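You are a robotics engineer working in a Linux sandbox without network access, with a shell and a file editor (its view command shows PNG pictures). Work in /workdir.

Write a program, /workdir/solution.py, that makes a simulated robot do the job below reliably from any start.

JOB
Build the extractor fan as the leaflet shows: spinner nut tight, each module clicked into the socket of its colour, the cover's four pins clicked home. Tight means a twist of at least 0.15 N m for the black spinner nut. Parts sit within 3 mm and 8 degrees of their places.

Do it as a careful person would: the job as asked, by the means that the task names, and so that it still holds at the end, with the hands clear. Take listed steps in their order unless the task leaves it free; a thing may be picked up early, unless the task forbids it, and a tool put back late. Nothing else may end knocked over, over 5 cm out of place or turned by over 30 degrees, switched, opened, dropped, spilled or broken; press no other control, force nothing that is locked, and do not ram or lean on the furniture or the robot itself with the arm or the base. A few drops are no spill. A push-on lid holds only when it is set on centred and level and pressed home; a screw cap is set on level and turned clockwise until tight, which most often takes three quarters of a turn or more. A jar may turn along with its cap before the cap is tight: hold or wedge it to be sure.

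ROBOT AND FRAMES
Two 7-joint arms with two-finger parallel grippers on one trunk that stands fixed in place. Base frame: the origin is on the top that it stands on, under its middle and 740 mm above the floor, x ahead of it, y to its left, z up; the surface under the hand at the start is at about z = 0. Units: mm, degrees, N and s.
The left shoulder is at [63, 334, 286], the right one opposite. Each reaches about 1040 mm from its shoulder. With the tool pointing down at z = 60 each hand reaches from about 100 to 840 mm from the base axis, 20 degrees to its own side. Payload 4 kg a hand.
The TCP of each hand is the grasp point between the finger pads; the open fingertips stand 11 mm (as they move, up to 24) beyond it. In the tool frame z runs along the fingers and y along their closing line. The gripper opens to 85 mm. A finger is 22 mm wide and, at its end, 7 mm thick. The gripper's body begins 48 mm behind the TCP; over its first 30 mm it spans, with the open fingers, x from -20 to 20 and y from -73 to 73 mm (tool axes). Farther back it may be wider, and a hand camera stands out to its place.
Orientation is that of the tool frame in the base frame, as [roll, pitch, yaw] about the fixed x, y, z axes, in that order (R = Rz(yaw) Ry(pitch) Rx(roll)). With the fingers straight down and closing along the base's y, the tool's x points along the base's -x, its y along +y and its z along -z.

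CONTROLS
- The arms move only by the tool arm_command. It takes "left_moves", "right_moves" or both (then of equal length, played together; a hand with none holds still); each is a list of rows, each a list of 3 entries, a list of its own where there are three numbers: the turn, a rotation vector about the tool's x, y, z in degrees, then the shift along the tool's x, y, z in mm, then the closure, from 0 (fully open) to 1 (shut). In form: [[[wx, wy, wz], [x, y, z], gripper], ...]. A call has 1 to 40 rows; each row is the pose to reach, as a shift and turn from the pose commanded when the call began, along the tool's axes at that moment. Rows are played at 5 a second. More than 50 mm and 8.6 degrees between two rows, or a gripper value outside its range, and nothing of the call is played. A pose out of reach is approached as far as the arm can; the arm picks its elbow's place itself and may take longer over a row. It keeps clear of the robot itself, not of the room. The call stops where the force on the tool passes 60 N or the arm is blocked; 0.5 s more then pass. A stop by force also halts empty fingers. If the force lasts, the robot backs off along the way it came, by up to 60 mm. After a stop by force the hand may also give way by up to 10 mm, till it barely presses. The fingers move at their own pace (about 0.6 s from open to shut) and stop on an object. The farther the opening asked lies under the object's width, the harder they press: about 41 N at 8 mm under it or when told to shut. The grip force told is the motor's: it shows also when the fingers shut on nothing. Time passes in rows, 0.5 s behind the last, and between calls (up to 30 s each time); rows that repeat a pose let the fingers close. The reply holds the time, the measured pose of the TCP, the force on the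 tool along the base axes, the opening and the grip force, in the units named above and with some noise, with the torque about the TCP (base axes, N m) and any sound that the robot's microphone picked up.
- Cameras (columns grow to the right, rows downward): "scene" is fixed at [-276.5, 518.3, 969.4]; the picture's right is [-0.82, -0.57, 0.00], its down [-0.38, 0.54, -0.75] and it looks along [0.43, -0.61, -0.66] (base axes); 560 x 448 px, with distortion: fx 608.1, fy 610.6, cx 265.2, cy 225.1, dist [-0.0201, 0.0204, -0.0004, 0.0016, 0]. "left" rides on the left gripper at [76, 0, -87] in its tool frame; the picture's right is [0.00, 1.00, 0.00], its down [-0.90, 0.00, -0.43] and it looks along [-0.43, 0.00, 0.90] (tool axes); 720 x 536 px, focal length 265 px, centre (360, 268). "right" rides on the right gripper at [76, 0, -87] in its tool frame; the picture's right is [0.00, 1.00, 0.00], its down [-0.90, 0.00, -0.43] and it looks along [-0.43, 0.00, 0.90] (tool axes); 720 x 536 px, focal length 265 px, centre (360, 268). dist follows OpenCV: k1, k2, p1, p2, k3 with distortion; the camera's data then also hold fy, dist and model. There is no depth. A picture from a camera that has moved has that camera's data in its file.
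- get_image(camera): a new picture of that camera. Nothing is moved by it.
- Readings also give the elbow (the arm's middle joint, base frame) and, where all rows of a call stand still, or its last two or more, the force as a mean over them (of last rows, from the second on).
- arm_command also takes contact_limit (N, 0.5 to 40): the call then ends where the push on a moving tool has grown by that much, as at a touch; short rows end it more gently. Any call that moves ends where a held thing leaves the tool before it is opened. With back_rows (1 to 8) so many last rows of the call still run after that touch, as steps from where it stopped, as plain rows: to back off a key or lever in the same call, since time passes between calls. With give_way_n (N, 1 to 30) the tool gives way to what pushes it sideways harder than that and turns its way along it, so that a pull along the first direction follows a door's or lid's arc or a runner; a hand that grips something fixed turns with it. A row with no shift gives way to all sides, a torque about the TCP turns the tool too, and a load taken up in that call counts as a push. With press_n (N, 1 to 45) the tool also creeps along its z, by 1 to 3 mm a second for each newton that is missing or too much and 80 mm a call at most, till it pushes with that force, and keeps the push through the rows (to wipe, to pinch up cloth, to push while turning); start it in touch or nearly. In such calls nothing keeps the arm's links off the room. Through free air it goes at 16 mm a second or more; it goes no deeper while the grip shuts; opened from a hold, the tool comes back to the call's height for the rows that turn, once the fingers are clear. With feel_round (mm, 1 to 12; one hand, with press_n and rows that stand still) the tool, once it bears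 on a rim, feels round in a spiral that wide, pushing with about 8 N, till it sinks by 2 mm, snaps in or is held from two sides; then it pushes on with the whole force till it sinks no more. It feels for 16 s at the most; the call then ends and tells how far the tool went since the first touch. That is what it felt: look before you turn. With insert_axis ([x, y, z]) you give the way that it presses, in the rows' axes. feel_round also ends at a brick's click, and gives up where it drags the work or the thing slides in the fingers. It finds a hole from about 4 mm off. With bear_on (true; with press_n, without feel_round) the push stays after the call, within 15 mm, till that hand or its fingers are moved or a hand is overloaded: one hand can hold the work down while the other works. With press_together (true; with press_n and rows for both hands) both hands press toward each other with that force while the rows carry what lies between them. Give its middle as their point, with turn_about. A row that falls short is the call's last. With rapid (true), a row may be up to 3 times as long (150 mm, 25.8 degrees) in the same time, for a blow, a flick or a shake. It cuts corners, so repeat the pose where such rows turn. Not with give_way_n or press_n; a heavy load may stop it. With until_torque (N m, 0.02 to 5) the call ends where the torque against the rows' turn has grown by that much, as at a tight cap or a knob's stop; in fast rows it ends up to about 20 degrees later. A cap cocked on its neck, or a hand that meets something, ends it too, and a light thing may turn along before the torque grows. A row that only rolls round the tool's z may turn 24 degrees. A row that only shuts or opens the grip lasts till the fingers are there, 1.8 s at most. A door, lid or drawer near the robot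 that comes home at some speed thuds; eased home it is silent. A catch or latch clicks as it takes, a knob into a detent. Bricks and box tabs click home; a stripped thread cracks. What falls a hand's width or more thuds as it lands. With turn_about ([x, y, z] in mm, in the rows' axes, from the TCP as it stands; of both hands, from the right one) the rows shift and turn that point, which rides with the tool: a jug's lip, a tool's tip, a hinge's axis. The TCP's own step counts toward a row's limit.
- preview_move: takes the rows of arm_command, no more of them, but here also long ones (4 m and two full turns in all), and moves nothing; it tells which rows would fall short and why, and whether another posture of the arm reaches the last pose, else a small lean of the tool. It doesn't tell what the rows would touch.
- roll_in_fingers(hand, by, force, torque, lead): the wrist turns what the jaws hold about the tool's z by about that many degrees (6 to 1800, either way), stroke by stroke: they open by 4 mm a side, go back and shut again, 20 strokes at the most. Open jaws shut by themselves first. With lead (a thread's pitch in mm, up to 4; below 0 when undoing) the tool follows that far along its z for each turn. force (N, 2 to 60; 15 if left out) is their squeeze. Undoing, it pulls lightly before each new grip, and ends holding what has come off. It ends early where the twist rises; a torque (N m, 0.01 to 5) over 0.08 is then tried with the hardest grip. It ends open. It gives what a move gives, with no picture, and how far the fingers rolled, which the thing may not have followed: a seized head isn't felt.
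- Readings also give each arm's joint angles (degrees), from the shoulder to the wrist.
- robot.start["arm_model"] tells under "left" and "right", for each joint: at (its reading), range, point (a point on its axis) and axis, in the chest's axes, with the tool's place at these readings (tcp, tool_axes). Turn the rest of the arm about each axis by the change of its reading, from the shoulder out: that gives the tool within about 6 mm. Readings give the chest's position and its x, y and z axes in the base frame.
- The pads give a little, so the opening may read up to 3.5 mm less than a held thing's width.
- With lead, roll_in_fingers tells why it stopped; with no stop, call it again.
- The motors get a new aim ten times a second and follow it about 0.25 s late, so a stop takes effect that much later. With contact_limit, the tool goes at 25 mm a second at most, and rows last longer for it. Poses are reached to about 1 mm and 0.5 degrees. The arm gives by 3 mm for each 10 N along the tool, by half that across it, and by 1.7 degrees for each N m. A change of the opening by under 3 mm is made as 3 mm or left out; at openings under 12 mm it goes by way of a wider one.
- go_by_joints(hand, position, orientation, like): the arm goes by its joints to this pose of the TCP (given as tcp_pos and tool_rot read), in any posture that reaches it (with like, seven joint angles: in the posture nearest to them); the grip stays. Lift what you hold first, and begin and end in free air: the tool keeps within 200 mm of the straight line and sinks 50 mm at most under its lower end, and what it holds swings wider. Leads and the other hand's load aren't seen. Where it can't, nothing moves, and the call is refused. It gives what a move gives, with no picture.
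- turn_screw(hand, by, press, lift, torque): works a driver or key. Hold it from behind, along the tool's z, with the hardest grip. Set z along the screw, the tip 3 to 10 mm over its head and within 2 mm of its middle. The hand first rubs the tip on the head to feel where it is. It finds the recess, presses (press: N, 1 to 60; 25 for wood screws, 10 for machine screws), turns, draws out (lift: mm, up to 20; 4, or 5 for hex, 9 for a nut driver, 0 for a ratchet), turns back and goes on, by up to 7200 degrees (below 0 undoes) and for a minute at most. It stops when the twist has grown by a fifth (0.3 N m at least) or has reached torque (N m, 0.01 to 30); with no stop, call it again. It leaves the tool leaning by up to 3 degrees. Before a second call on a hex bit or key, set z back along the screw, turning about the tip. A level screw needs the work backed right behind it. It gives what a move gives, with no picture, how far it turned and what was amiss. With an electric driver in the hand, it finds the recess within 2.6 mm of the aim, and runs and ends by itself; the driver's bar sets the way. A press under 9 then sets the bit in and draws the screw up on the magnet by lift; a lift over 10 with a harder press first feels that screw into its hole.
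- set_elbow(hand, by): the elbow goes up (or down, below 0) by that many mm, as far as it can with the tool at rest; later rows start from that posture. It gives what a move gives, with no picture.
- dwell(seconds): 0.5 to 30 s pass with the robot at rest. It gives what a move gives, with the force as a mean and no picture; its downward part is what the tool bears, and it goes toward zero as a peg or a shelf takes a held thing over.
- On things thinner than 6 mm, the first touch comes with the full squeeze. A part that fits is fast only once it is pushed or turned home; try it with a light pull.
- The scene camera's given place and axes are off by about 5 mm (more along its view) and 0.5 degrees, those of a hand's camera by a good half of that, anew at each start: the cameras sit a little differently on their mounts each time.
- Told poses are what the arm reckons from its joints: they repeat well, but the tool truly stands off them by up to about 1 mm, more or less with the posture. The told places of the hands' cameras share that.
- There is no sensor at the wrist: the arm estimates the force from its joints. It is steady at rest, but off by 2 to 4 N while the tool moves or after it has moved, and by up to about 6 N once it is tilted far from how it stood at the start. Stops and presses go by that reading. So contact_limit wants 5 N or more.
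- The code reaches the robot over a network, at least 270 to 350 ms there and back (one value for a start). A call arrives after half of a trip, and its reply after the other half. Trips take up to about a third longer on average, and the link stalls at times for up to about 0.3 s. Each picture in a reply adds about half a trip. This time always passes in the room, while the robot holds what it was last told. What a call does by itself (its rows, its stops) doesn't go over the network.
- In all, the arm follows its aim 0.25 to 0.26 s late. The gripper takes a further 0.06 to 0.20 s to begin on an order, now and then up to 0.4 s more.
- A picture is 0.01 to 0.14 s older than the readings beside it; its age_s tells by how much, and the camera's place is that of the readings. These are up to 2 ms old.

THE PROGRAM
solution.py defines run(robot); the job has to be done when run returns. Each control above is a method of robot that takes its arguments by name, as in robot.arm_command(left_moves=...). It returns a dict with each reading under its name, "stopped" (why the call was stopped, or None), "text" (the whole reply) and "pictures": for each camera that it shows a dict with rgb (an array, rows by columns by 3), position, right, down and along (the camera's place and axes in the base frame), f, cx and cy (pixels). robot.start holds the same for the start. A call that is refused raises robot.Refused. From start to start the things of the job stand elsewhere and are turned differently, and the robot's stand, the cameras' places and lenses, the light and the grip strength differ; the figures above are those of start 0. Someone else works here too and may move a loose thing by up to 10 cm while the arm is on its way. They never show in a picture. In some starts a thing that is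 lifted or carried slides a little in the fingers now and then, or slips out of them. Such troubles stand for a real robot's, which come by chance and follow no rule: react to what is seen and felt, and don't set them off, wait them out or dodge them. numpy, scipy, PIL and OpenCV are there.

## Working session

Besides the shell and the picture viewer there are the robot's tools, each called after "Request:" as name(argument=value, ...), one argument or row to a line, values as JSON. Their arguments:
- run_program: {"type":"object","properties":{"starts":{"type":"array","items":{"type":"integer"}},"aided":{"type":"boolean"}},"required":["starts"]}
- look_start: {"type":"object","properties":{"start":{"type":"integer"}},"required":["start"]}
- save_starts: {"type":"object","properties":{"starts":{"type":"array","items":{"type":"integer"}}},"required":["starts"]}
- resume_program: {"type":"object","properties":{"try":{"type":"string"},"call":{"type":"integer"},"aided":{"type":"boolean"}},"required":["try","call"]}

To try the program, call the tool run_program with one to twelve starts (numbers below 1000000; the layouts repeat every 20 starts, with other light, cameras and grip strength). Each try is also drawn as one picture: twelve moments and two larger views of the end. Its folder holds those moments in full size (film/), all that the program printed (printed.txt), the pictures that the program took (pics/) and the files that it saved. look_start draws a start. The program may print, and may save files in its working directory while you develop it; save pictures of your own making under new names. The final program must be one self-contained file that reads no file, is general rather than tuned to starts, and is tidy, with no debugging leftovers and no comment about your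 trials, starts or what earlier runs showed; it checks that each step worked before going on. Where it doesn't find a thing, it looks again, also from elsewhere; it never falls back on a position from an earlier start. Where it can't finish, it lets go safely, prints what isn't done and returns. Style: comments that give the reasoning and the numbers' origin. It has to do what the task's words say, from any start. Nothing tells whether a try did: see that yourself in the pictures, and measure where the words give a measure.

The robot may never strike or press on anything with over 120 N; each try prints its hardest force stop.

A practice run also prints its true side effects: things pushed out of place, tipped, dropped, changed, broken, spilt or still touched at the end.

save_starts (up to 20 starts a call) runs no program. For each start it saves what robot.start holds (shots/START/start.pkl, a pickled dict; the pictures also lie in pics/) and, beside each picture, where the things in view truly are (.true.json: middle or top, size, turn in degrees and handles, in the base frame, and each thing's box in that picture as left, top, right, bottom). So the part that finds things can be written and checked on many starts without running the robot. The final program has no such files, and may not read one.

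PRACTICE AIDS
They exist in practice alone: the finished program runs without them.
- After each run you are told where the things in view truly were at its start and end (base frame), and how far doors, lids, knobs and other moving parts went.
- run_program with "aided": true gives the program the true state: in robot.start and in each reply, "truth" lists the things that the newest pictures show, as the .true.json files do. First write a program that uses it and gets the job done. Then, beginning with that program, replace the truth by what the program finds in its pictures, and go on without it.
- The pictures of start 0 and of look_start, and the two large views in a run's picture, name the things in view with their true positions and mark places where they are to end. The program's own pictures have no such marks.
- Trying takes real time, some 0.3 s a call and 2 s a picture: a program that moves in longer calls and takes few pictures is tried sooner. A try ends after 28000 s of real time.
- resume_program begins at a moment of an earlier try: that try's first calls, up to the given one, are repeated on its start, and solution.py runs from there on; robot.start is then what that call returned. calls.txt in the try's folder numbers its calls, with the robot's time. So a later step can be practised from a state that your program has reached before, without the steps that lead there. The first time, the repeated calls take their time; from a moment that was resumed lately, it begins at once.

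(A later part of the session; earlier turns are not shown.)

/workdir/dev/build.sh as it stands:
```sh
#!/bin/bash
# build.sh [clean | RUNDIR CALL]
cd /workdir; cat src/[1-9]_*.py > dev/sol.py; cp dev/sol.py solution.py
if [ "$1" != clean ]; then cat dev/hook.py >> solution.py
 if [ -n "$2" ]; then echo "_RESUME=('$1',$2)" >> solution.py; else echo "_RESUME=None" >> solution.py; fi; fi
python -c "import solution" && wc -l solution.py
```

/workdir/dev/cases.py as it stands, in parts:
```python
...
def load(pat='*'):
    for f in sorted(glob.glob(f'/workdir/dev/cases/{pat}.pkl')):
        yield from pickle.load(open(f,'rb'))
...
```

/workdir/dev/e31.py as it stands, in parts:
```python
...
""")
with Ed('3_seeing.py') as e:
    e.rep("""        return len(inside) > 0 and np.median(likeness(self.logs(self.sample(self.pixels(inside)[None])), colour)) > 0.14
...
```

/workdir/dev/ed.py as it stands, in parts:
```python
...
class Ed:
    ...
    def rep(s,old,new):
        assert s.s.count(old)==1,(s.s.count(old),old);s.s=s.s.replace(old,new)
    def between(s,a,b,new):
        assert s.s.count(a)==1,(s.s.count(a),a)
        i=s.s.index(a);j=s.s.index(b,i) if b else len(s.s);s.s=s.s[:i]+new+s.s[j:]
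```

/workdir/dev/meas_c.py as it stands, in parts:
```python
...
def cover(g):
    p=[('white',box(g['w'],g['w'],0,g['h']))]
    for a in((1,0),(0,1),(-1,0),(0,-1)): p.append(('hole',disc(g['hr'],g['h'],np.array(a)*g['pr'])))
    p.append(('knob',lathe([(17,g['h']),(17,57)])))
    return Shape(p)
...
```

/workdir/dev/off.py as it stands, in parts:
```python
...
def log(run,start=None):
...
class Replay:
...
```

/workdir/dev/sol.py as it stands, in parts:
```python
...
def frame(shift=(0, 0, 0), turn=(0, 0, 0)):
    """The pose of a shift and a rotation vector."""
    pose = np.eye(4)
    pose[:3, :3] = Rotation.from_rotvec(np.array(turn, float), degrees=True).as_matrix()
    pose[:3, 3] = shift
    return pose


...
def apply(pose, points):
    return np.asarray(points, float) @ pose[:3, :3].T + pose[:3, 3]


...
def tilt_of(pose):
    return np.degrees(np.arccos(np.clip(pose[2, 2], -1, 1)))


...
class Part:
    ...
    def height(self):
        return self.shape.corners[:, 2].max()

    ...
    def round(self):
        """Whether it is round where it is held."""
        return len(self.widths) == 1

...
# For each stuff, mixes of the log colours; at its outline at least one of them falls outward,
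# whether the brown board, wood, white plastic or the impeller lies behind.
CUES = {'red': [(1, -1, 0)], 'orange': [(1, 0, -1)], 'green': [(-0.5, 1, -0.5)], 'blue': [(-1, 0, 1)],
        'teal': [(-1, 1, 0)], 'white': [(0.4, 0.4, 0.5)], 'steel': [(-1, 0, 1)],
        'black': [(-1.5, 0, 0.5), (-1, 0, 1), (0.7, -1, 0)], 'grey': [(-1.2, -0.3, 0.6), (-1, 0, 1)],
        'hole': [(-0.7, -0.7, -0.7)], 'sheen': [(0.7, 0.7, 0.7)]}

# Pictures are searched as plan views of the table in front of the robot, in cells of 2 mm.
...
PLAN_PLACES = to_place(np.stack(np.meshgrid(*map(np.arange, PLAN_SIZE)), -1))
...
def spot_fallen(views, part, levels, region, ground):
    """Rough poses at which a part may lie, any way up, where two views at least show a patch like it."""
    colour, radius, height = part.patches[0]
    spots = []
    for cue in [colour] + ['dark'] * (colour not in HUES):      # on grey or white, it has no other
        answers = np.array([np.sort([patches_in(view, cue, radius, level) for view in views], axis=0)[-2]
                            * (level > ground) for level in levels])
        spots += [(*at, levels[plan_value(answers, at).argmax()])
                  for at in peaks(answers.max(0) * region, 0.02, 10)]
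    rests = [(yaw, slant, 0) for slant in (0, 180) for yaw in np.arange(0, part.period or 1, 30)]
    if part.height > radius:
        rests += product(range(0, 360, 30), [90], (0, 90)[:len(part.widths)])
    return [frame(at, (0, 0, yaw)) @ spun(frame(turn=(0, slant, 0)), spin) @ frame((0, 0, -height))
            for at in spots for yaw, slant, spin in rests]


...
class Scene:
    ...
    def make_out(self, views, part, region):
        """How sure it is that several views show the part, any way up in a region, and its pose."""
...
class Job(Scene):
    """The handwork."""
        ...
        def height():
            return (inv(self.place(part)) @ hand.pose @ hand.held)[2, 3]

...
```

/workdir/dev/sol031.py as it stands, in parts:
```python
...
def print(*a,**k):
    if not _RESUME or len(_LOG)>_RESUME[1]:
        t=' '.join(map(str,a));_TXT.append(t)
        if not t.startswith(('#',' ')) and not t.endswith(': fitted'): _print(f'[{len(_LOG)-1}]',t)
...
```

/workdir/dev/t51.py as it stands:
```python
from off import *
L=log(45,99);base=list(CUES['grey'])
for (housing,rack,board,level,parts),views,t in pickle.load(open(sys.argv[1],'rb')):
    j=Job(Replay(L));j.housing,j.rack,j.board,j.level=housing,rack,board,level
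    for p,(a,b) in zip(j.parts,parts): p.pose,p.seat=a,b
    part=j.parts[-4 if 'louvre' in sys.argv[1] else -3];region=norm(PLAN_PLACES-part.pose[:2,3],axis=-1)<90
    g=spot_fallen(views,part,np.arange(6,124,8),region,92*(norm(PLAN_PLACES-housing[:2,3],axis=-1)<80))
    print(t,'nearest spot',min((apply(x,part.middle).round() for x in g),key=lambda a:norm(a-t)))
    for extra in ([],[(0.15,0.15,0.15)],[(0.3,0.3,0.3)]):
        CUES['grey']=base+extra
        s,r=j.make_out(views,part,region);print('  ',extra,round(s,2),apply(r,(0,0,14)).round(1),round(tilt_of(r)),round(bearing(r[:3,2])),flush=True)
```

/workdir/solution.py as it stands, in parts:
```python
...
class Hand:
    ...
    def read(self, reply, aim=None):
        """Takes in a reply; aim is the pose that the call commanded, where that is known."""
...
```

```bash
cd /workdir/dev; python - <<'EOF'
from ed import Ed
with Ed('3_seeing.py') as e:
    e.rep("""# whether the brown board, wood, white plastic or the impeller lies behind.""","""# whether the brown board, wood, white plastic, a dark slot or the impeller lies behind.""")
    e.rep("""        'black': [(-1.5, 0, 0.5), (-1, 0, 1), (0.7, -1, 0)], 'grey': [(-1.2, -0.3, 0.6), (-1, 0, 1)],
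""","""        'black': [(-1.5, 0, 0.5), (-1, 0, 1), (0.7, -1, 0)],
        'grey': [(-1.2, -0.3, 0.6), (-1, 0, 1), (0.15, 0.15, 0.15)],
""")
    e.rep("""    if part.height > radius:
        rests += product(range(0, 360, 30), [90], (0, 90)[:len(part.widths)])
""","""    if part.height > radius:    # a round part lies level or, with its thin end down, at about 70 degrees
        rests += product(range(0, 360, 30), [80 if part.round else 90], (0, 90)[:len(part.widths)])
""")
    e.rep('''    """Rough poses at which a part may lie, any way up, where two views at least show a patch like it."""
''','''    """Rough poses at which a part may lie, any way up, where two views at least show a patch like it.

    region and ground are plans: where to search, and above which height.
    """
''')
EOF
cat ../src/[1-9]_*.py > sol.py; sed -i 's/for extra in (\[\],.*/for extra in ([],):/' t51.py
(OMP_NUM_THREADS=1 python t51.py louvre.pkl > /tmp/a.txt & OMP_NUM_THREADS=1 python t51.py oncover.pkl > /tmp/b.txt; wait); cat /tmp/a.txt /tmp/b.txt
cat > t54.py <<'EOF'
from off import *
L=log(46,105)
for f in sorted(glob.glob('/tmp/rackcases_*.pkl')):
  for c in pickle.load(open(f,'rb')):
    if not c['true'] and c['n'] not in(86,222,128): continue
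    j=Job(Replay(L));j.board,j.rack,j.level=c['board'],c['rack'],c['level'];j.cover.seat=frame(j.cover.home);j.housing=c['cover']@inv(j.cover.seat)
    part=j.parts[-4+c['k']];part.pose=frame(c['at'])
    s,r=j.make_out(c['views'],part,norm(PLAN_PLACES-c['at'][:2],axis=-1)<25)
    print(c['st'],'DOWN' if c['true'] else 'up',round(s,2),apply(r,(0,0,14)).round(),round(tilt_of(r)))
EOF
OMP_NUM_THREADS=1 python t54.py
```

```text
(297, -189, 99) nearest spot [ 296. -194.   94.]
   [] 0.52 [ 292.4 -187.2   97.3] 70 -93
(298, -218, 99) nearest spot [ 298. -222.   94.]
   [] 0.38 [ 300.  -213.2   97.3] 74 -94
(316, -219, 101) nearest spot [ 306. -218.   94.]
   [] 0.5 [ 314.6 -219.    99.5] 78 -179
(245, -186, 109) nearest spot [ 246. -188.   94.]
   [] 0.73 [ 245.8 -186.2  110.1] 177 166
105 up 1.11 [ 202. -400.   24.] 4
105 DOWN 0.88 [ 200. -386.   41.] 179
109 up 1.01 [ 201. -402.   24.] 3
107 DOWN 0.92 [ 204. -405.   42.] 179
110 up 0.97 [ 199. -400.   25.] 2
```

```bash
cd /workdir/dev; python - <<'EOF'
from ed import Ed
with Ed('3_seeing.py') as e:
    e.between("    if part.height > radius:    # a round","    return [frame(at, (0, 0, yaw)) @ spun","""    if part.height > radius:    # a round part lies level or on its thin end, a module on either side
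        rests += product(range(0, 360, 30), *(([90, 70], [0]) if part.round else ([90], [0, 90])))
""")
    e.rep("* (level > ground) for level","* (level > ground + 5) for level")
EOF
cat ../src/[1-9]_*.py > sol.py
(OMP_NUM_THREADS=1 python t51.py louvre.pkl > /tmp/a.txt & OMP_NUM_THREADS=1 python t51.py oncover.pkl > /tmp/b.txt; wait); cat /tmp/a.txt /tmp/b.txt; (OMP_NUM_THREADS=1 python t37.py sol 100 1 2>&1 | tail -3)
```

```text
(297, -189, 99) nearest spot [ 296. -198.  102.]
   [] 0.75 [ 297.6 -190.3   98.6] 71 -139
(298, -218, 99) nearest spot [ 298. -228.  102.]
   [] 0.42 [ 299.6 -216.9  101.7] 99 -91
(316, -219, 101) nearest spot [ 304. -220.  102.]
   [] 0.69 [ 315.4 -217.9  101. ] 89 -172
(245, -186, 109) nearest spot [ 250. -184.  102.]
   [] 0.74 [ 245.8 -186.3  110.2] 178 160
sol steps [(0, 11), (1, 42), (2, 40), (3, 7)] first room<0 12 later room<0 3 cpu 1.2
(6, 'pin 4', array([270., -61.]), np.int64(180), 2, [8, -2, 26, 46, 19])
```

```bash
cd /workdir; dev/build.sh clean; rm -rf dev/src_047; cp -r src dev/src_047; cp solution.py dev/final_047.py; awk 'length>110{print FILENAME": "FNR}' solution.py; python -m pyflakes solution.py 2>&1 | head; python - <<'EOF'
import re,ast
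s=open('/workdir/solution.py').read();t=ast.parse(s)
names=[n.name for n in ast.walk(t) if isinstance(n,(ast.FunctionDef,ast.ClassDef))]+[x.id for n in t.body if isinstance(n,ast.Assign) for g in n.targets for x in ast.walk(g) if isinstance(x,ast.Name)]
print('used once:',[n for n in names if len(re.findall(r'\b'+n+r'\b',s))<2])
print(re.findall(r'.*(?:truth|open\(|pickle|trial|start \d).*',s))
EOF
diff dev/final_033.py solution.py | grep -c '^[<>]'
```

```text
1526 solution.py
python3.13: No module named pyflakes
used once: []
[]
213
```

Request:
run_program(
  starts=[312,313,314,315,316,317,318,319,320,321,322,323],
)

```text
start 312: the program ran to its end; ended at 1234 s after 488 calls; force stops 0; side effects: none; picture: runs/047_start312/film.png
truly, at the start (base frame, mm): fan motor middle [415.0, -10.0, 42.0], turned -90.0 degrees; fan impeller middle [227.0, 60.0, 21.0], turned -90.0 degrees; louvred fan cover middle [331.0, -420.0, 38.0], turned -90.0 degrees; black spinner nut middle [415.0, -90.0, 17.0], turned -90.0 degrees; blue timer module middle [195.0, -28.0, 22.0], turned -90.0 degrees; green humidity module middle [195.0, -84.0, 22.0], turned -90.0 degrees; orange terminal module middle [245.0, -28.0, 22.0], turned -90.0 degrees; red fuse module middle [245.0, -84.0, 22.0], turned -90.0 degrees; grey push pin middle [201.0, -355.0, 25.0], turned -90.0 degrees; grey push pin middle [201.0, -400.0, 25.0], turned -90.0 degrees; grey push pin middle [201.0, -445.0, 25.0], turned -90.0 degrees; grey push pin middle [201.0, -490.0, 25.0], turned -90.0 degrees; yellow t-shirt middle [458.0, -657.0, 39.0], its own corners (two of the hem, then the upper outer ends) [[452.0, -738.0, 6.0], [435.0, -662.0, 5.0], [556.0, -642.0, 5.0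], [384.0, -718.0, 7.0]], the middle of its top edge [511.0, -565.0, 6.0], 17% lying open; extractor fan leaflet middle [592.0, -141.0, 133.0], turned -92.0 degrees; shallow washing basket middle [467.0, -666.0, 43.0], turned -90.0 degrees; fan housing middle [265.0, -210.0, 49.0], turned -90.0 degrees
truly, at the end (base frame, mm): fan impeller middle [266.0, -212.0, 57.0], turned -95.0 degrees; louvred fan cover middle [266.0, -211.0, 79.0], turned -95.0 degrees; black spinner nut middle [266.0, -211.0, 77.0], turned -110.0 degrees; green humidity module middle [319.0, -272.0, 66.0], turned -95.0 degrees; orange terminal module middle [213.0, -151.0, 66.0], turned -95.0 degrees; grey push pin middle [332.0, -217.0, 90.0], turned -35.0 degrees; grey push pin middle [272.0, -146.0, 90.0], turned -59.0 degrees; grey push pin middle [200.0, -206.0, 90.0], turned -4.0 degrees; grey push pin middle [261.0, -277.0, 90.0], turned -47.0 degrees; yellow t-shirt middle [458.0, -657.0, 39.0], its own corners (two of the hem, then the upper outer ends) [[452.0, -738.0, 6.0], [435.0, -662.0, 5.0], [556.0, -642.0, 5.0], [384.0, -718.0, 7.0]], the middle of its top edge [511.0, -565.0, 6.0], 17% lying open; folded green t-shirt middle [456.0, 265.0, 40.0], turned -89.0 degrees; shallow washing basket middle [467.0, -666.0, 43.0], turned -90.0 degrees; folded blue t-shirt middle [454.0, 257.0, 19.0], turned -91.0 degrees; linen board middle [455.0, 258.0, 5.0], turned -90.0 degrees; extractor fan leaflet middle [592.0, -141.0, 133.0], turned -92.0 degrees
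motor: fitted
impeller: fitted
nut: the nut slipped out of the fingers
nut: the nut has to be turned over first
nut: the nut has to be turned over first
nut: fitted
red module: fitted
green module: fitted
orange module: fitted
blue module: fitted
cover: fitted
pin 1: fitted
pin 2: the pin 2 slipped out of the fingers
pin 2: fitted
pin 3: fitted
pin 4: fitted
The fan is built.

start 313: the program ran to its end; ended at 943 s after 396 calls; force stops 0; side effects: none; picture: runs/047_start313/film.png
truly, at the start (base frame, mm): fan motor middle [415.0, -10.0, 42.0], turned -90.0 degrees; fan impeller middle [227.0, 60.0, 21.0], turned -90.0 degrees; louvred fan cover middle [331.0, -420.0, 38.0], turned -90.0 degrees; black spinner nut middle [415.0, -90.0, 17.0], turned -90.0 degrees; blue timer module middle [195.0, -28.0, 22.0], turned -90.0 degrees; green humidity module middle [195.0, -84.0, 22.0], turned -90.0 degrees; orange terminal module middle [245.0, -28.0, 22.0], turned -90.0 degrees; red fuse module middle [245.0, -84.0, 22.0], turned -90.0 degrees; grey push pin middle [201.0, -355.0, 25.0], turned -90.0 degrees; grey push pin middle [201.0, -400.0, 25.0], turned -90.0 degrees; grey push pin middle [201.0, -445.0, 25.0], turned -90.0 degrees; grey push pin middle [201.0, -490.0, 25.0], turned -90.0 degrees; yellow t-shirt middle [419.0, -660.0, 39.0], its own corners (two of the hem, then the upper outer ends) [[410.0, -741.0, 6.0], [396.0, -664.0, 5.0], [517.0, -648.0, 5.0], [343.0, -718.0, 7.0]], the middle of its top edge [475.0, -570.0, 6.0], 17% lying open; extractor fan leaflet middle [594.0, -214.0, 133.0], turned -91.0 degrees; shallow washing basket middle [428.0, -669.0, 43.0], turned -92.0 degrees; fan housing middle [265.0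, -210.0, 49.0], turned -90.0 degrees
truly, at the end (base frame, mm): fan impeller middle [267.0, -211.0, 57.0], turned -93.0 degrees; louvred fan cover middle [267.0, -211.0, 79.0], turned -95.0 degrees; black spinner nut middle [266.0, -211.0, 77.0], turned -122.0 degrees; green humidity module middle [320.0, -272.0, 66.0], turned -94.0 degrees; orange terminal module middle [214.0, -151.0, 66.0], turned -95.0 degrees; grey push pin middle [201.0, -206.0, 90.0], turned -48.0 degrees; grey push pin middle [332.0, -217.0, 90.0], turned -32.0 degrees; grey push pin middle [272.0, -146.0, 90.0], turned -9.0 degrees; grey push pin middle [261.0, -277.0, 90.0], turned -49.0 degrees; yellow t-shirt middle [419.0, -660.0, 39.0], its own corners (two of the hem, then the upper outer ends) [[410.0, -741.0, 6.0], [396.0, -664.0, 5.0], [517.0, -648.0, 5.0], [343.0, -718.0, 7.0]], the middle of its top edge [475.0, -570.0, 6.0], 17% lying open; folded green t-shirt middle [456.0, 265.0, 40.0], turned -89.0 degrees; shallow washing basket middle [428.0, -669.0, 43.0], turned -92.0 degrees; folded blue t-shirt middle [454.0, 257.0, 19.0], turned -91.0 degrees; linen board middle [455.0, 258.0, 5.0], turned -90.0 degrees
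motor: the motor slipped out of the fingers
motor: fitted
impeller: fitted
nut: fitted
red module: fitted
green module: fitted
orange module: fitted
blue module: fitted
cover: fitted
pin 1: fitted
pin 2: fitted
pin 3: fitted
pin 4: fitted
The fan is built.

start 314: the program ran to its end; ended at 898 s after 364 calls; force stops 0; side effects: none; picture: runs/047_start314/film.png
truly, at the start (base frame, mm): fan motor middle [415.0, -10.0, 42.0], turned -90.0 degrees; fan impeller middle [227.0, 60.0, 21.0], turned -90.0 degrees; louvred fan cover middle [331.0, -420.0, 38.0], turned -90.0 degrees; black spinner nut middle [415.0, -90.0, 17.0], turned -90.0 degrees; blue timer module middle [195.0, -28.0, 22.0], turned -90.0 degrees; green humidity module middle [195.0, -84.0, 22.0], turned -90.0 degrees; orange terminal module middle [245.0, -28.0, 22.0], turned -90.0 degrees; red fuse module middle [245.0, -84.0, 22.0], turned -90.0 degrees; grey push pin middle [201.0, -355.0, 25.0], turned -90.0 degrees; grey push pin middle [201.0, -400.0, 25.0], turned -90.0 degrees; grey push pin middle [201.0, -445.0, 25.0], turned -90.0 degrees; grey push pin middle [201.0, -490.0, 25.0], turned -90.0 degrees; extractor fan leaflet middle [592.0, -149.0, 133.0], turned -89.0 degrees; yellow t-shirt middle [394.0, -656.0, 39.0], its own corners (two of the hem, then the upper outer ends) [[389.0, -736.0, 6.0], [371.0, -660.0, 5.0], [493.0, -639.0, 5.0], [321.0, -716.0, 7.0]], the middle of its top edge [447.0, -563.0, 6.0], 17% lying open; shallow washing basket middle [404.0, -664.0, 43.0], turned -90.0 degrees; fan housing middle [265.0, -210.0, 49.0], turned -90.0 degrees
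truly, at the end (base frame, mm): fan impeller middle [266.0, -212.0, 57.0], turned -92.0 degrees; louvred fan cover middle [267.0, -212.0, 79.0], turned -92.0 degrees; black spinner nut middle [266.0, -211.0, 77.0], turned -121.0 degrees; green humidity module middle [322.0, -270.0, 66.0], turned -92.0 degrees; orange terminal module middle [211.0, -153.0, 66.0], turned -92.0 degrees; grey push pin middle [332.0, -214.0, 90.0], turned -33.0 degrees; grey push pin middle [201.0, -209.0, 90.0], turned -45.0 degrees; grey push pin middle [269.0, -145.0, 90.0], turned -19.0 degrees; grey push pin middle [264.0, -277.0, 90.0], turned -45.0 degrees; yellow t-shirt middle [394.0, -656.0, 39.0], its own corners (two of the hem, then the upper outer ends) [[389.0, -736.0, 6.0], [371.0, -660.0, 5.0], [493.0, -639.0, 5.0], [321.0, -716.0, 7.0]], the middle of its top edge [447.0, -563.0, 6.0], 17% lying open; shallow washing basket middle [404.0, -664.0, 43.0], turned -90.0 degrees; folded green t-shirt middle [456.0, 265.0, 40.0], turned -89.0 degrees; folded blue t-shirt middle [454.0, 257.0, 19.0], turned -91.0 degrees; linen board middle [455.0, 258.0, 5.0], turned -90.0 degrees; extractor fan leaflet middle [592.0, -149.0, 133.0], turned -89.0 degrees
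motor: fitted
impeller: fitted
nut: fitted
red module: fitted
green module: fitted
orange module: fitted
blue module: fitted
cover: fitted
pin 1: fitted
pin 2: fitted
pin 3: fitted
pin 4: fitted
The fan is built.

start 315: the program ran to its end; ended at 893 s after 378 calls; force stops 0; side effects: none; picture: runs/047_start315/film.png
truly, at the start (base frame, mm): fan motor middle [415.0, -10.0, 42.0], turned -90.0 degrees; fan impeller middle [227.0, 60.0, 21.0], turned -90.0 degrees; louvred fan cover middle [331.0, -420.0, 38.0], turned -90.0 degrees; black spinner nut middle [415.0, -90.0, 17.0], turned -90.0 degrees; blue timer module middle [195.0, -28.0, 22.0], turned -90.0 degrees; green humidity module middle [195.0, -84.0, 22.0], turned -90.0 degrees; orange terminal module middle [245.0, -28.0, 22.0], turned -90.0 degrees; red fuse module middle [245.0, -84.0, 22.0], turned -90.0 degrees; grey push pin middle [201.0, -355.0, 25.0], turned -90.0 degrees; grey push pin middle [201.0, -400.0, 25.0], turned -90.0 degrees; grey push pin middle [201.0, -445.0, 25.0], turned -90.0 degrees; grey push pin middle [201.0, -490.0, 25.0], turned -90.0 degrees; yellow t-shirt middle [454.0, -662.0, 39.0], its own corners (two of the hem, then the upper outer ends) [[448.0, -743.0, 6.0], [431.0, -666.0, 5.0], [553.0, -647.0, 5.0], [380.0, -722.0, 7.0]], the middle of its top edge [508.0, -570.0, 6.0], 17% lying open; shallow washing basket middle [464.0, -671.0, 43.0], turned -91.0 degrees; extractor fan leaflet middle [589.0, -223.0, 133.0], turned -93.0 degrees; fan housing middle [265.0, -210.0, 49.0], turned -90.0 degrees
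truly, at the end (base frame, mm): fan impeller middle [266.0, -211.0, 57.0], turned -93.0 degrees; louvred fan cover middle [267.0, -211.0, 79.0], turned -94.0 degrees; black spinner nut middle [267.0, -211.0, 77.0], turned -123.0 degrees; green humidity module middle [320.0, -271.0, 66.0], turned -94.0 degrees; grey push pin middle [332.0, -216.0, 90.0], turned -34.0 degrees; grey push pin middle [201.0, -206.0, 90.0], turned -51.0 degrees; grey push pin middle [271.0, -145.0, 90.0], turned -2.0 degrees; grey push pin middle [262.0, -277.0, 90.0], turned -48.0 degrees; yellow t-shirt middle [454.0, -662.0, 39.0], its own corners (two of the hem, then the upper outer ends) [[448.0, -743.0, 6.0], [431.0, -666.0, 5.0], [553.0, -647.0, 5.0], [380.0, -722.0, 7.0]], the middle of its top edge [508.0, -570.0, 6.0], 17% lying open; folded green t-shirt middle [456.0, 265.0, 40.0], turned -89.0 degrees; shallow washing basket middle [464.0, -671.0, 43.0], turned -91.0 degrees; folded blue t-shirt middle [454.0, 257.0, 19.0], turned -91.0 degrees; linen board middle [455.0, 258.0, 5.0], turned -90.0 degrees
motor: fitted
impeller: fitted
nut: fitted
red module: fitted
green module: fitted
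orange module: fitted
blue module: fitted
cover: fitted
pin 1: fitted
pin 2: fitted
pin 3: fitted
pin 4: fitted
The fan is built.

start 316: the program ran to its end; ended at 868 s after 370 calls; force stops 0; side effects: none; picture: runs/047_start316/film.png
truly, at the start (base frame, mm): fan motor middle [415.0, -10.0, 42.0], turned -90.0 degrees; fan impeller middle [227.0, 60.0, 21.0], turned -90.0 degrees; louvred fan cover middle [331.0, -420.0, 38.0], turned -90.0 degrees; black spinner nut middle [415.0, -90.0, 17.0], turned -90.0 degrees; blue timer module middle [195.0, -28.0, 22.0], turned -90.0 degrees; green humidity module middle [195.0, -84.0, 22.0], turned -90.0 degrees; orange terminal module middle [245.0, -28.0, 22.0], turned -90.0 degrees; red fuse module middle [245.0, -84.0, 22.0], turned -90.0 degrees; grey push pin middle [201.0, -355.0, 25.0], turned -90.0 degrees; grey push pin middle [201.0, -400.0, 25.0], turned -90.0 degrees; grey push pin middle [201.0, -445.0, 25.0], turned -90.0 degrees; grey push pin middle [201.0, -490.0, 25.0], turned -90.0 degrees; extractor fan leaflet middle [585.0, -107.0, 133.0], turned -90.0 degrees; yellow t-shirt middle [426.0, -658.0, 39.0], its own corners (two of the hem, then the upper outer ends) [[421.0, -739.0, 6.0], [403.0, -663.0, 5.0], [524.0, -642.0, 5.0], [353.0, -719.0, 7.0]], the middle of its top edge [479.0, -566.0, 6.0], 17% lying open; shallow washing basket middle [436.0, -667.0, 43.0], turned -90.0 degrees; fan housing middle [265.0, -210.0, 49.0], turned -90.0 degrees
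truly, at the end (base frame, mm): fan impeller middle [267.0, -211.0, 57.0], turned -95.0 degrees; louvred fan cover middle [267.0, -210.0, 79.0], turned -93.0 degrees; black spinner nut middle [267.0, -211.0, 77.0], turned -119.0 degrees; green humidity module middle [322.0, -270.0, 66.0], turned -93.0 degrees; orange terminal module middle [212.0, -152.0, 66.0], turned -93.0 degrees; grey push pin middle [333.0, -214.0, 90.0], turned -44.0 degrees; grey push pin middle [270.0, -145.0, 90.0], turned -30.0 degrees; grey push pin middle [201.0, -208.0, 90.0], turned -3.0 degrees; grey push pin middle [264.0, -277.0, 90.0], turned -47.0 degrees; yellow t-shirt middle [426.0, -658.0, 39.0], its own corners (two of the hem, then the upper outer ends) [[421.0, -739.0, 6.0], [403.0, -663.0, 5.0], [524.0, -642.0, 5.0], [353.0, -719.0, 7.0]], the middle of its top edge [479.0, -566.0, 6.0], 17% lying open; folded green t-shirt middle [456.0, 265.0, 40.0], turned -89.0 degrees; shallow washing basket middle [436.0, -667.0, 43.0], turned -90.0 degrees; folded blue t-shirt middle [454.0, 257.0, 19.0], turned -91.0 degrees; linen board middle [455.0, 258.0, 5.0], turned -90.0 degrees; extractor fan leaflet middle [585.0, -107.0, 133.0], turned -90.0 degrees
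motor: fitted
impeller: the impeller is no longer where it was seen
impeller: fitted
nut: fitted
red module: fitted
green module: fitted
orange module: fitted
blue module: fitted
cover: fitted
pin 1: fitted
pin 2: fitted
pin 3: fitted
pin 4: fitted
The fan is built.

start 317: the program ran to its end; ended at 968 s after 408 calls; force stops 1, the hardest at 60 N; side effects: none; picture: runs/047_start317/film.png
truly, at the start (base frame, mm): fan motor middle [415.0, -10.0, 42.0], turned -90.0 degrees; fan impeller middle [227.0, 60.0, 21.0], turned -90.0 degrees; louvred fan cover middle [331.0, -420.0, 38.0], turned -90.0 degrees; black spinner nut middle [415.0, -90.0, 17.0], turned -90.0 degrees; blue timer module middle [195.0, -28.0, 22.0], turned -90.0 degrees; green humidity module middle [195.0, -84.0, 22.0], turned -90.0 degrees; orange terminal module middle [245.0, -28.0, 22.0], turned -90.0 degrees; red fuse module middle [245.0, -84.0, 22.0], turned -90.0 degrees; grey push pin middle [201.0, -355.0, 25.0], turned -90.0 degrees; grey push pin middle [201.0, -400.0, 25.0], turned -90.0 degrees; grey push pin middle [201.0, -445.0, 25.0], turned -90.0 degrees; grey push pin middle [201.0, -490.0, 25.0], turned -90.0 degrees; extractor fan leaflet middle [593.0, -203.0, 133.0], turned -91.0 degrees; yellow t-shirt middle [412.0, -657.0, 39.0], its own corners (two of the hem, then the upper outer ends) [[405.0, -737.0, 6.0], [390.0, -661.0, 5.0], [511.0, -643.0, 5.0], [337.0, -715.0, 7.0]], the middle of its top edge [468.0, -566.0, 6.0], 17% lying open; shallow washing basket middle [422.0, -666.0, 43.0], turned -92.0 degrees; fan housing middle [265.0, -210.0, 49.0], turned -90.0 degrees
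truly, at the end (base frame, mm): fan impeller middle [266.0, -211.0, 57.0], turned -94.0 degrees; louvred fan cover middle [266.0, -211.0, 79.0], turned -93.0 degrees; black spinner nut middle [266.0, -211.0, 77.0], turned -125.0 degrees; blue timer module middle [327.0, -158.0, 66.0], turned -91.0 degrees; green humidity module middle [322.0, -270.0, 66.0], turned -93.0 degrees; orange terminal module middle [211.0, -152.0, 66.0], turned -93.0 degrees; grey push pin middle [263.0, -277.0, 90.0], turned -46.0 degrees; grey push pin middle [332.0, -214.0, 90.0], turned -30.0 degrees; grey push pin middle [269.0, -145.0, 90.0], turned -6.0 degrees; grey push pin middle [200.0, -208.0, 90.0], turned -19.0 degrees; yellow t-shirt middle [412.0, -657.0, 39.0], its own corners (two of the hem, then the upper outer ends) [[405.0, -737.0, 6.0], [390.0, -661.0, 5.0], [511.0, -643.0, 5.0], [337.0, -715.0, 7.0]], the middle of its top edge [468.0, -566.0, 6.0], 17% lying open; folded green t-shirt middle [456.0, 265.0, 40.0], turned -89.0 degrees; shallow washing basket middle [422.0, -666.0, 43.0], turned -92.0 degrees; folded blue t-shirt middle [454.0, 257.0, 19.0], turned -91.0 degrees; linen board middle [455.0, 258.0, 5.0], turned -90.0 degrees
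motor: the motor slipped out of the fingers
motor: fitted
impeller: fitted
nut: fitted
red module: the red module is no longer where it was seen
red module: fitted
green module: fitted
orange module: fitted
blue module: fitted
cover: fitted
pin 1: fitted
pin 2: fitted
pin 3: fitted
pin 4: fitted
The fan is built.

start 318: the program ran to its end; ended at 919 s after 367 calls; force stops 0; side effects: none; picture: runs/047_start318/film.png
truly, at the start (base frame, mm): fan motor middle [415.0, -10.0, 42.0], turned -90.0 degrees; fan impeller middle [227.0, 60.0, 21.0], turned -90.0 degrees; louvred fan cover middle [331.0, -420.0, 38.0], turned -90.0 degrees; black spinner nut middle [415.0, -90.0, 17.0], turned -90.0 degrees; blue timer module middle [195.0, -28.0, 22.0], turned -90.0 degrees; green humidity module middle [195.0, -84.0, 22.0], turned -90.0 degrees; orange terminal module middle [245.0, -28.0, 22.0], turned -90.0 degrees; red fuse module middle [245.0, -84.0, 22.0], turned -90.0 degrees; grey push pin middle [201.0, -355.0, 25.0], turned -90.0 degrees; grey push pin middle [201.0, -400.0, 25.0], turned -90.0 degrees; grey push pin middle [201.0, -445.0, 25.0], turned -90.0 degrees; grey push pin middle [201.0, -490.0, 25.0], turned -90.0 degrees; extractor fan leaflet middle [598.0, -167.0, 133.0], turned -88.0 degrees; fan housing middle [265.0, -210.0, 49.0], turned -90.0 degrees; yellow t-shirt middle [406.0, -655.0, 39.0], its own corners (two of the hem, then the upper outer ends) [[403.0, -736.0, 6.0], [383.0, -661.0, 5.0], [503.0, -636.0, 5.0], [334.0, -718.0, 7.0]], the middle of its top edge [456.0, -562.0, 6.0], 17% lying open; brown work board middle [315.0, -210.0, 25.0], turned -90.0 degrees
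truly, at the end (base frame, mm): fan impeller middle [266.0, -211.0, 57.0], turned -102.0 degrees; louvred fan cover middle [266.0, -211.0, 79.0], turned -93.0 degrees; black spinner nut middle [267.0, -211.0, 77.0], turned -121.0 degrees; green humidity module middle [321.0, -270.0, 66.0], turned -93.0 degrees; orange terminal module middle [211.0, -152.0, 67.0], turned -93.0 degrees; grey push pin middle [332.0, -214.0, 90.0], turned -33.0 degrees; grey push pin middle [270.0, -145.0, 90.0], turned -33.0 degrees; grey push pin middle [200.0, -207.0, 90.0], turned -6.0 degrees; grey push pin middle [263.0, -277.0, 90.0], turned -49.0 degrees; yellow t-shirt middle [406.0, -655.0, 39.0], its own corners (two of the hem, then the upper outer ends) [[403.0, -736.0, 6.0], [383.0, -661.0, 5.0], [503.0, -636.0, 5.0], [334.0, -718.0, 7.0]], the middle of its top edge [456.0, -562.0, 6.0], 17% lying open; folded green t-shirt middle [456.0, 265.0, 40.0], turned -89.0 degrees; shallow washing basket middle [416.0, -664.0, 43.0], turned -89.0 degrees; folded blue t-shirt middle [454.0, 257.0, 19.0], turned -91.0 degrees; linen board middle [455.0, 258.0, 5.0], turned -90.0 degrees
motor: fitted
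impeller: fitted
nut: fitted
red module: fitted
green module: fitted
orange module: fitted
blue module: fitted
cover: fitted
pin 1: fitted
pin 2: fitted
pin 3: fitted
pin 4: fitted
The fan is built.

start 319: the program ran to its end; ended at 887 s after 365 calls; force stops 0; side effects: none; picture: runs/047_start319/film.png
truly, at the start (base frame, mm): fan motor middle [415.0, -10.0, 42.0], turned -90.0 degrees; fan impeller middle [227.0, 60.0, 21.0], turned -90.0 degrees; louvred fan cover middle [331.0, -420.0, 38.0], turned -90.0 degrees; black spinner nut middle [415.0, -90.0, 17.0], turned -90.0 degrees; blue timer module middle [195.0, -28.0, 22.0], turned -90.0 degrees; green humidity module middle [195.0, -84.0, 22.0], turned -90.0 degrees; orange terminal module middle [245.0, -28.0, 22.0], turned -90.0 degrees; red fuse module middle [245.0, -84.0, 22.0], turned -90.0 degrees; grey push pin middle [201.0, -355.0, 25.0], turned -90.0 degrees; grey push pin middle [201.0, -400.0, 25.0], turned -90.0 degrees; grey push pin middle [201.0, -445.0, 25.0], turned -90.0 degrees; grey push pin middle [201.0, -490.0, 25.0], turned -90.0 degrees; yellow t-shirt middle [411.0, -657.0, 39.0], its own corners (two of the hem, then the upper outer ends) [[408.0, -738.0, 6.0], [388.0, -662.0, 5.0], [509.0, -638.0, 5.0], [339.0, -719.0, 7.0]], the middle of its top edge [461.0, -563.0, 6.0], 17% lying open; shallow washing basket middle [421.0, -665.0, 43.0], turned -89.0 degrees; extractor fan leaflet middle [594.0, -166.0, 133.0], turned -89.0 degrees; folded green t-shirt middle [456.0, 265.0, 40.0], turned -89.0 degrees
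truly, at the end (base frame, mm): fan impeller middle [266.0, -211.0, 57.0], turned -91.0 degrees; louvred fan cover middle [267.0, -211.0, 79.0], turned -93.0 degrees; black spinner nut middle [266.0, -211.0, 77.0], turned -121.0 degrees; green humidity module middle [321.0, -270.0, 66.0], turned -93.0 degrees; orange terminal module middle [211.0, -152.0, 66.0], turned -94.0 degrees; grey push pin middle [332.0, -214.0, 90.0], turned -30.0 degrees; grey push pin middle [200.0, -207.0, 90.0], turned -46.0 degrees; grey push pin middle [270.0, -145.0, 90.0], turned -15.0 degrees; grey push pin middle [263.0, -277.0, 90.0], turned -47.0 degrees; yellow t-shirt middle [411.0, -657.0, 39.0], its own corners (two of the hem, then the upper outer ends) [[408.0, -738.0, 6.0], [388.0, -662.0, 5.0], [509.0, -638.0, 5.0], [339.0, -719.0, 7.0]], the middle of its top edge [461.0, -563.0, 6.0], 17% lying open; folded green t-shirt middle [456.0, 265.0, 40.0], turned -89.0 degrees; shallow washing basket middle [421.0, -665.0, 43.0], turned -89.0 degrees; folded blue t-shirt middle [454.0, 257.0, 19.0], turned -91.0 degrees; linen board middle [455.0, 258.0, 5.0], turned -90.0 degrees
motor: fitted
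impeller: fitted
nut: fitted
red module: fitted
green module: fitted
orange module: fitted
blue module: fitted
cover: fitted
pin 1: fitted
pin 2: fitted
pin 3: fitted
pin 4: fitted
The fan is built.

start 320: the program ran to its end; ended at 905 s after 376 calls; force stops 0; side effects: none; picture: runs/047_start320/film.png
truly, at the start (base frame, mm): fan motor middle [415.0, -10.0, 42.0], turned -90.0 degrees; fan impeller middle [227.0, 60.0, 21.0], turned -90.0 degrees; louvred fan cover middle [331.0, -420.0, 38.0], turned -90.0 degrees; black spinner nut middle [415.0, -90.0, 17.0], turned -90.0 degrees; blue timer module middle [195.0, -28.0, 22.0], turned -90.0 degrees; green humidity module middle [195.0, -84.0, 22.0], turned -90.0 degrees; orange terminal module middle [245.0, -28.0, 22.0], turned -90.0 degrees; red fuse module middle [245.0, -84.0, 22.0], turned -90.0 degrees; grey push pin middle [201.0, -355.0, 25.0], turned -90.0 degrees; grey push pin middle [201.0, -400.0, 25.0], turned -90.0 degrees; grey push pin middle [201.0, -445.0, 25.0], turned -90.0 degrees; grey push pin middle [201.0, -490.0, 25.0], turned -90.0 degrees; extractor fan leaflet middle [579.0, -182.0, 133.0], turned -92.0 degrees; yellow t-shirt middle [445.0, -669.0, 39.0], its own corners (two of the hem, then the upper outer ends) [[440.0, -750.0, 6.0], [422.0, -674.0, 5.0], [543.0, -653.0, 5.0], [372.0, -730.0, 7.0]], the middle of its top edge [498.0, -577.0, 6.0], 17% lying open; shallow washing basket middle [455.0, -678.0, 43.0], turned -90.0 degrees; folded green t-shirt middle [456.0, 265.0, 40.0], turned -89.0 degrees
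truly, at the end (base frame, mm): fan impeller middle [267.0, -212.0, 57.0], turned -92.0 degrees; louvred fan cover middle [267.0, -211.0, 79.0], turned -94.0 degrees; black spinner nut middle [267.0, -212.0, 77.0], turned -123.0 degrees; green humidity module middle [321.0, -272.0, 66.0], turned -94.0 degrees; orange terminal module middle [213.0, -152.0, 66.0], turned -95.0 degrees; grey push pin middle [333.0, -216.0, 90.0], turned -31.0 degrees; grey push pin middle [272.0, -146.0, 90.0], turned -34.0 degrees; grey push pin middle [201.0, -207.0, 90.0], turned -7.0 degrees; grey push pin middle [262.0, -277.0, 90.0], turned -48.0 degrees; yellow t-shirt middle [445.0, -669.0, 39.0], its own corners (two of the hem, then the upper outer ends) [[440.0, -750.0, 6.0], [422.0, -674.0, 5.0], [543.0, -653.0, 5.0], [372.0, -730.0, 7.0]], the middle of its top edge [498.0, -577.0, 6.0], 17% lying open; folded green t-shirt middle [456.0, 265.0, 40.0], turned -89.0 degrees; shallow washing basket middle [455.0, -678.0, 43.0], turned -90.0 degrees; folded blue t-shirt middle [454.0, 257.0, 19.0], turned -91.0 degrees; linen board middle [455.0, 258.0, 5.0], turned -90.0 degrees
motor: fitted
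impeller: fitted
nut: fitted
red module: fitted
green module: fitted
orange module: fitted
blue module: fitted
cover: fitted
pin 1: fitted
pin 2: fitted
pin 3: fitted
pin 4: fitted
The fan is built.

start 321: the program ran to its end; ended at 912 s after 381 calls; force stops 0; side effects: none; picture: runs/047_start321/film.png
truly, at the start (base frame, mm): fan motor middle [415.0, -10.0, 42.0], turned -90.0 degrees; fan impeller middle [227.0, 60.0, 21.0], turned -90.0 degrees; louvred fan cover middle [331.0, -420.0, 38.0], turned -90.0 degrees; black spinner nut middle [415.0, -90.0, 17.0], turned -90.0 degrees; blue timer module middle [195.0, -28.0, 22.0], turned -90.0 degrees; green humidity module middle [195.0, -84.0, 22.0], turned -90.0 degrees; orange terminal module middle [245.0, -28.0, 22.0], turned -90.0 degrees; red fuse module middle [245.0, -84.0, 22.0], turned -90.0 degrees; grey push pin middle [201.0, -355.0, 25.0], turned -90.0 degrees; grey push pin middle [201.0, -400.0, 25.0], turned -90.0 degrees; grey push pin middle [201.0, -445.0, 25.0], turned -90.0 degrees; grey push pin middle [201.0, -490.0, 25.0], turned -90.0 degrees; extractor fan leaflet middle [578.0, -234.0, 133.0], turned -89.0 degrees; yellow t-shirt middle [450.0, -668.0, 39.0], its own corners (two of the hem, then the upper outer ends) [[444.0, -748.0, 6.0], [427.0, -672.0, 5.0], [548.0, -653.0, 5.0], [376.0, -727.0, 7.0]], the middle of its top edge [504.0, -576.0, 6.0], 17% lying open; fan housing middle [265.0, -210.0, 49.0], turned -90.0 degrees; shallow washing basket middle [460.0, -677.0, 43.0], turned -91.0 degrees
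truly, at the end (base frame, mm): fan impeller middle [266.0, -211.0, 57.0], turned -90.0 degrees; louvred fan cover middle [267.0, -211.0, 79.0], turned -91.0 degrees; black spinner nut middle [266.0, -212.0, 77.0], turned -116.0 degrees; blue timer module middle [325.0, -156.0, 66.0], turned -91.0 degrees; orange terminal module middle [209.0, -155.0, 66.0], turned -90.0 degrees; grey push pin middle [332.0, -212.0, 90.0], turned -31.0 degrees; grey push pin middle [267.0, -145.0, 90.0], turned -44.0 degrees; grey push pin middle [200.0, -211.0, 90.0], turned -3.0 degrees; grey push pin middle [266.0, -277.0, 90.0], turned -46.0 degrees; yellow t-shirt middle [450.0, -668.0, 39.0], its own corners (two of the hem, then the upper outer ends) [[444.0, -748.0, 6.0], [427.0, -672.0, 5.0], [548.0, -653.0, 5.0], [376.0, -727.0, 7.0]], the middle of its top edge [504.0, -576.0, 6.0], 17% lying open; folded green t-shirt middle [456.0, 265.0, 40.0], turned -89.0 degrees; shallow washing basket middle [460.0, -677.0, 43.0], turned -91.0 degrees; folded blue t-shirt middle [454.0, 257.0, 19.0], turned -91.0 degrees; linen board middle [455.0, 258.0, 5.0], turned -90.0 degrees
motor: fitted
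impeller: the impeller is no longer where it was seen
impeller: fitted
nut: fitted
red module: fitted
green module: fitted
orange module: fitted
blue module: fitted
cover: fitted
pin 1: fitted
pin 2: fitted
pin 3: fitted
pin 4: fitted
The fan is built.

start 322: the program ran to its end; ended at 932 s after 378 calls; force stops 0; side effects: none; picture: runs/047_start322/film.png
truly, at the start (base frame, mm): fan motor middle [415.0, -10.0, 42.0], turned -90.0 degrees; fan impeller middle [227.0, 60.0, 21.0], turned -90.0 degrees; louvred fan cover middle [331.0, -420.0, 38.0], turned -90.0 degrees; black spinner nut middle [415.0, -90.0, 17.0], turned -90.0 degrees; blue timer module middle [195.0, -28.0, 22.0], turned -90.0 degrees; green humidity module middle [195.0, -84.0, 22.0], turned -90.0 degrees; orange terminal module middle [245.0, -28.0, 22.0], turned -90.0 degrees; red fuse module middle [245.0, -84.0, 22.0], turned -90.0 degrees; grey push pin middle [201.0, -355.0, 25.0], turned -90.0 degrees; grey push pin middle [201.0, -400.0, 25.0], turned -90.0 degrees; grey push pin middle [201.0, -445.0, 25.0], turned -90.0 degrees; grey push pin middle [201.0, -490.0, 25.0], turned -90.0 degrees; fan housing middle [265.0, -210.0, 49.0], turned -90.0 degrees; extractor fan leaflet middle [574.0, -193.0, 133.0], turned -89.0 degrees; brown work board middle [315.0, -210.0, 25.0], turned -90.0 degrees; yellow t-shirt middle [492.0, -659.0, 39.0], its own corners (two of the hem, then the upper outer ends) [[489.0, -740.0, 6.0], [469.0, -664.0, 5.0], [590.0, -640.0, 5.0], [420.0, -721.0, 7.0]], the middle of its top edge [542.0, -565.0, 6.0], 17% lying open
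truly, at the end (base frame, mm): fan impeller middle [266.0, -212.0, 57.0], turned -93.0 degrees; louvred fan cover middle [266.0, -211.0, 79.0], turned -95.0 degrees; black spinner nut middle [266.0, -212.0, 77.0], turned -123.0 degrees; green humidity module middle [320.0, -272.0, 66.0], turned -95.0 degrees; orange terminal module middle [213.0, -151.0, 66.0], turned -95.0 degrees; grey push pin middle [332.0, -217.0, 90.0], turned -35.0 degrees; grey push pin middle [272.0, -146.0, 90.0], turned -35.0 degrees; grey push pin middle [201.0, -206.0, 91.0], turned -6.0 degrees; grey push pin middle [261.0, -277.0, 90.0], turned -49.0 degrees; folded green t-shirt middle [456.0, 265.0, 40.0], turned -89.0 degrees; yellow t-shirt middle [492.0, -659.0, 39.0], its own corners (two of the hem, then the upper outer ends) [[489.0, -740.0, 6.0], [469.0, -664.0, 5.0], [590.0, -640.0, 5.0], [420.0, -721.0, 7.0]], the middle of its top edge [542.0, -565.0, 6.0], 17% lying open; folded blue t-shirt middle [454.0, 257.0, 19.0], turned -91.0 degrees; shallow washing basket middle [502.0, -667.0, 43.0], turned -89.0 degrees; linen board middle [455.0, 258.0, 5.0], turned -90.0 degrees
motor: fitted
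impeller: fitted
nut: fitted
red module: fitted
green module: fitted
orange module: fitted
blue module: fitted
cover: fitted
pin 1: fitted
pin 2: fitted
pin 3: fitted
pin 4: fitted
The fan is built.

start 323: the program ran to its end; ended at 865 s after 363 calls; force stops 0; side effects: none; picture: runs/047_start323/film.png
truly, at the start (base frame, mm): fan motor middle [415.0, -10.0, 42.0], turned -90.0 degrees; fan impeller middle [227.0, 60.0, 21.0], turned -90.0 degrees; louvred fan cover middle [331.0, -420.0, 38.0], turned -90.0 degrees; black spinner nut middle [415.0, -90.0, 17.0], turned -90.0 degrees; blue timer module middle [195.0, -28.0, 22.0], turned -90.0 degrees; green humidity module middle [195.0, -84.0, 22.0], turned -90.0 degrees; orange terminal module middle [245.0, -28.0, 22.0], turned -90.0 degrees; red fuse module middle [245.0, -84.0, 22.0], turned -90.0 degrees; grey push pin middle [201.0, -355.0, 25.0], turned -90.0 degrees; grey push pin middle [201.0, -400.0, 25.0], turned -90.0 degrees; grey push pin middle [201.0, -445.0, 25.0], turned -90.0 degrees; grey push pin middle [201.0, -490.0, 25.0], turned -90.0 degrees; yellow t-shirt middle [414.0, -656.0, 39.0], its own corners (two of the hem, then the upper outer ends) [[409.0, -737.0, 6.0], [391.0, -661.0, 5.0], [512.0, -639.0, 5.0], [341.0, -717.0, 7.0]], the middle of its top edge [466.0, -563.0, 6.0], 17% lying open; shallow washing basket middle [424.0, -665.0, 43.0], turned -90.0 degrees; extractor fan leaflet middle [579.0, -131.0, 133.0], turned -88.0 degrees; folded green t-shirt middle [456.0, 265.0, 40.0], turned -89.0 degrees
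truly, at the end (base frame, mm): fan impeller middle [266.0, -212.0, 57.0], turned -92.0 degrees; louvred fan cover middle [266.0, -211.0, 79.0], turned -95.0 degrees; black spinner nut middle [266.0, -212.0, 77.0], turned -124.0 degrees; green humidity module middle [318.0, -272.0, 66.0], turned -95.0 degrees; orange terminal module middle [213.0, -150.0, 66.0], turned -95.0 degrees; grey push pin middle [332.0, -217.0, 90.0], turned -35.0 degrees; grey push pin middle [272.0, -146.0, 90.0], turned -35.0 degrees; grey push pin middle [200.0, -205.0, 90.0], turned -8.0 degrees; grey push pin middle [260.0, -277.0, 90.0], turned -52.0 degrees; yellow t-shirt middle [414.0, -656.0, 39.0], its own corners (two of the hem, then the upper outer ends) [[409.0, -737.0, 6.0], [391.0, -661.0, 5.0], [512.0, -639.0, 5.0], [341.0, -717.0, 7.0]], the middle of its top edge [466.0, -563.0, 6.0], 17% lying open; shallow washing basket middle [424.0, -665.0, 43.0], turned -90.0 degrees; folded green t-shirt middle [456.0, 265.0, 40.0], turned -89.0 degrees; folded blue t-shirt middle [454.0, 257.0, 19.0], turned -91.0 degrees; linen board middle [455.0, 258.0, 5.0], turned -90.0 degrees; extractor fan leaflet middle [579.0, -131.0, 133.0], turned -88.0 degrees
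motor: fitted
impeller: fitted
nut: fitted
red module: fitted
green module: fitted
orange module: fitted
blue module: fitted
cover: fitted
pin 1: fitted
pin 2: fitted
pin 3: fitted
pin 4: fitted
The fan is built.
```

```bash
cd /workdir; cmp solution.py dev/final_047.py && echo same; ls runs/047_start318 runs/047_start318/film | head -30; head -5 runs/047_start318/calls.txt | cut -c1-300; grep -n "roll_in" runs/047_start318/calls.txt | cut -c1-220; echo; grep -n -i "force\|stopped" runs/047_start317/calls.txt | cut -c1-260 | head
```

```text
same
runs/047_start318:
calls.txt
film
film.png
pics
printed.txt
solution.py

runs/047_start318/film:
00_0s.png
01_28s.png
02_58s.png
03_90s.png
04_116s.png
05_150s.png
06_257s.png
07_381s.png
08_480s.png
09_597s.png
10_778s.png
11_919s.png
1 4.7 s arm_command
2 6.3 s arm_command
3 7.7 s arm_command
4 9.4 s set_elbow
5 14.3 s arm_command
97:97 256.7 s roll_in_fingers
98:98 316.4 s roll_in_fingers
99:99 339.8 s roll_in_fingers
120:120 388.0 s roll_in_fingers
122:122 398.4 s roll_in_fingers
124:124 408.8 s roll_in_fingers
126:126 419.3 s roll_in_fingers
128:128 429.9 s roll_in_fingers
130:130 440.4 s roll_in_fingers
132:132 455.3 s roll_in_fingers
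134:134 468.9 s roll_in_fingers
```

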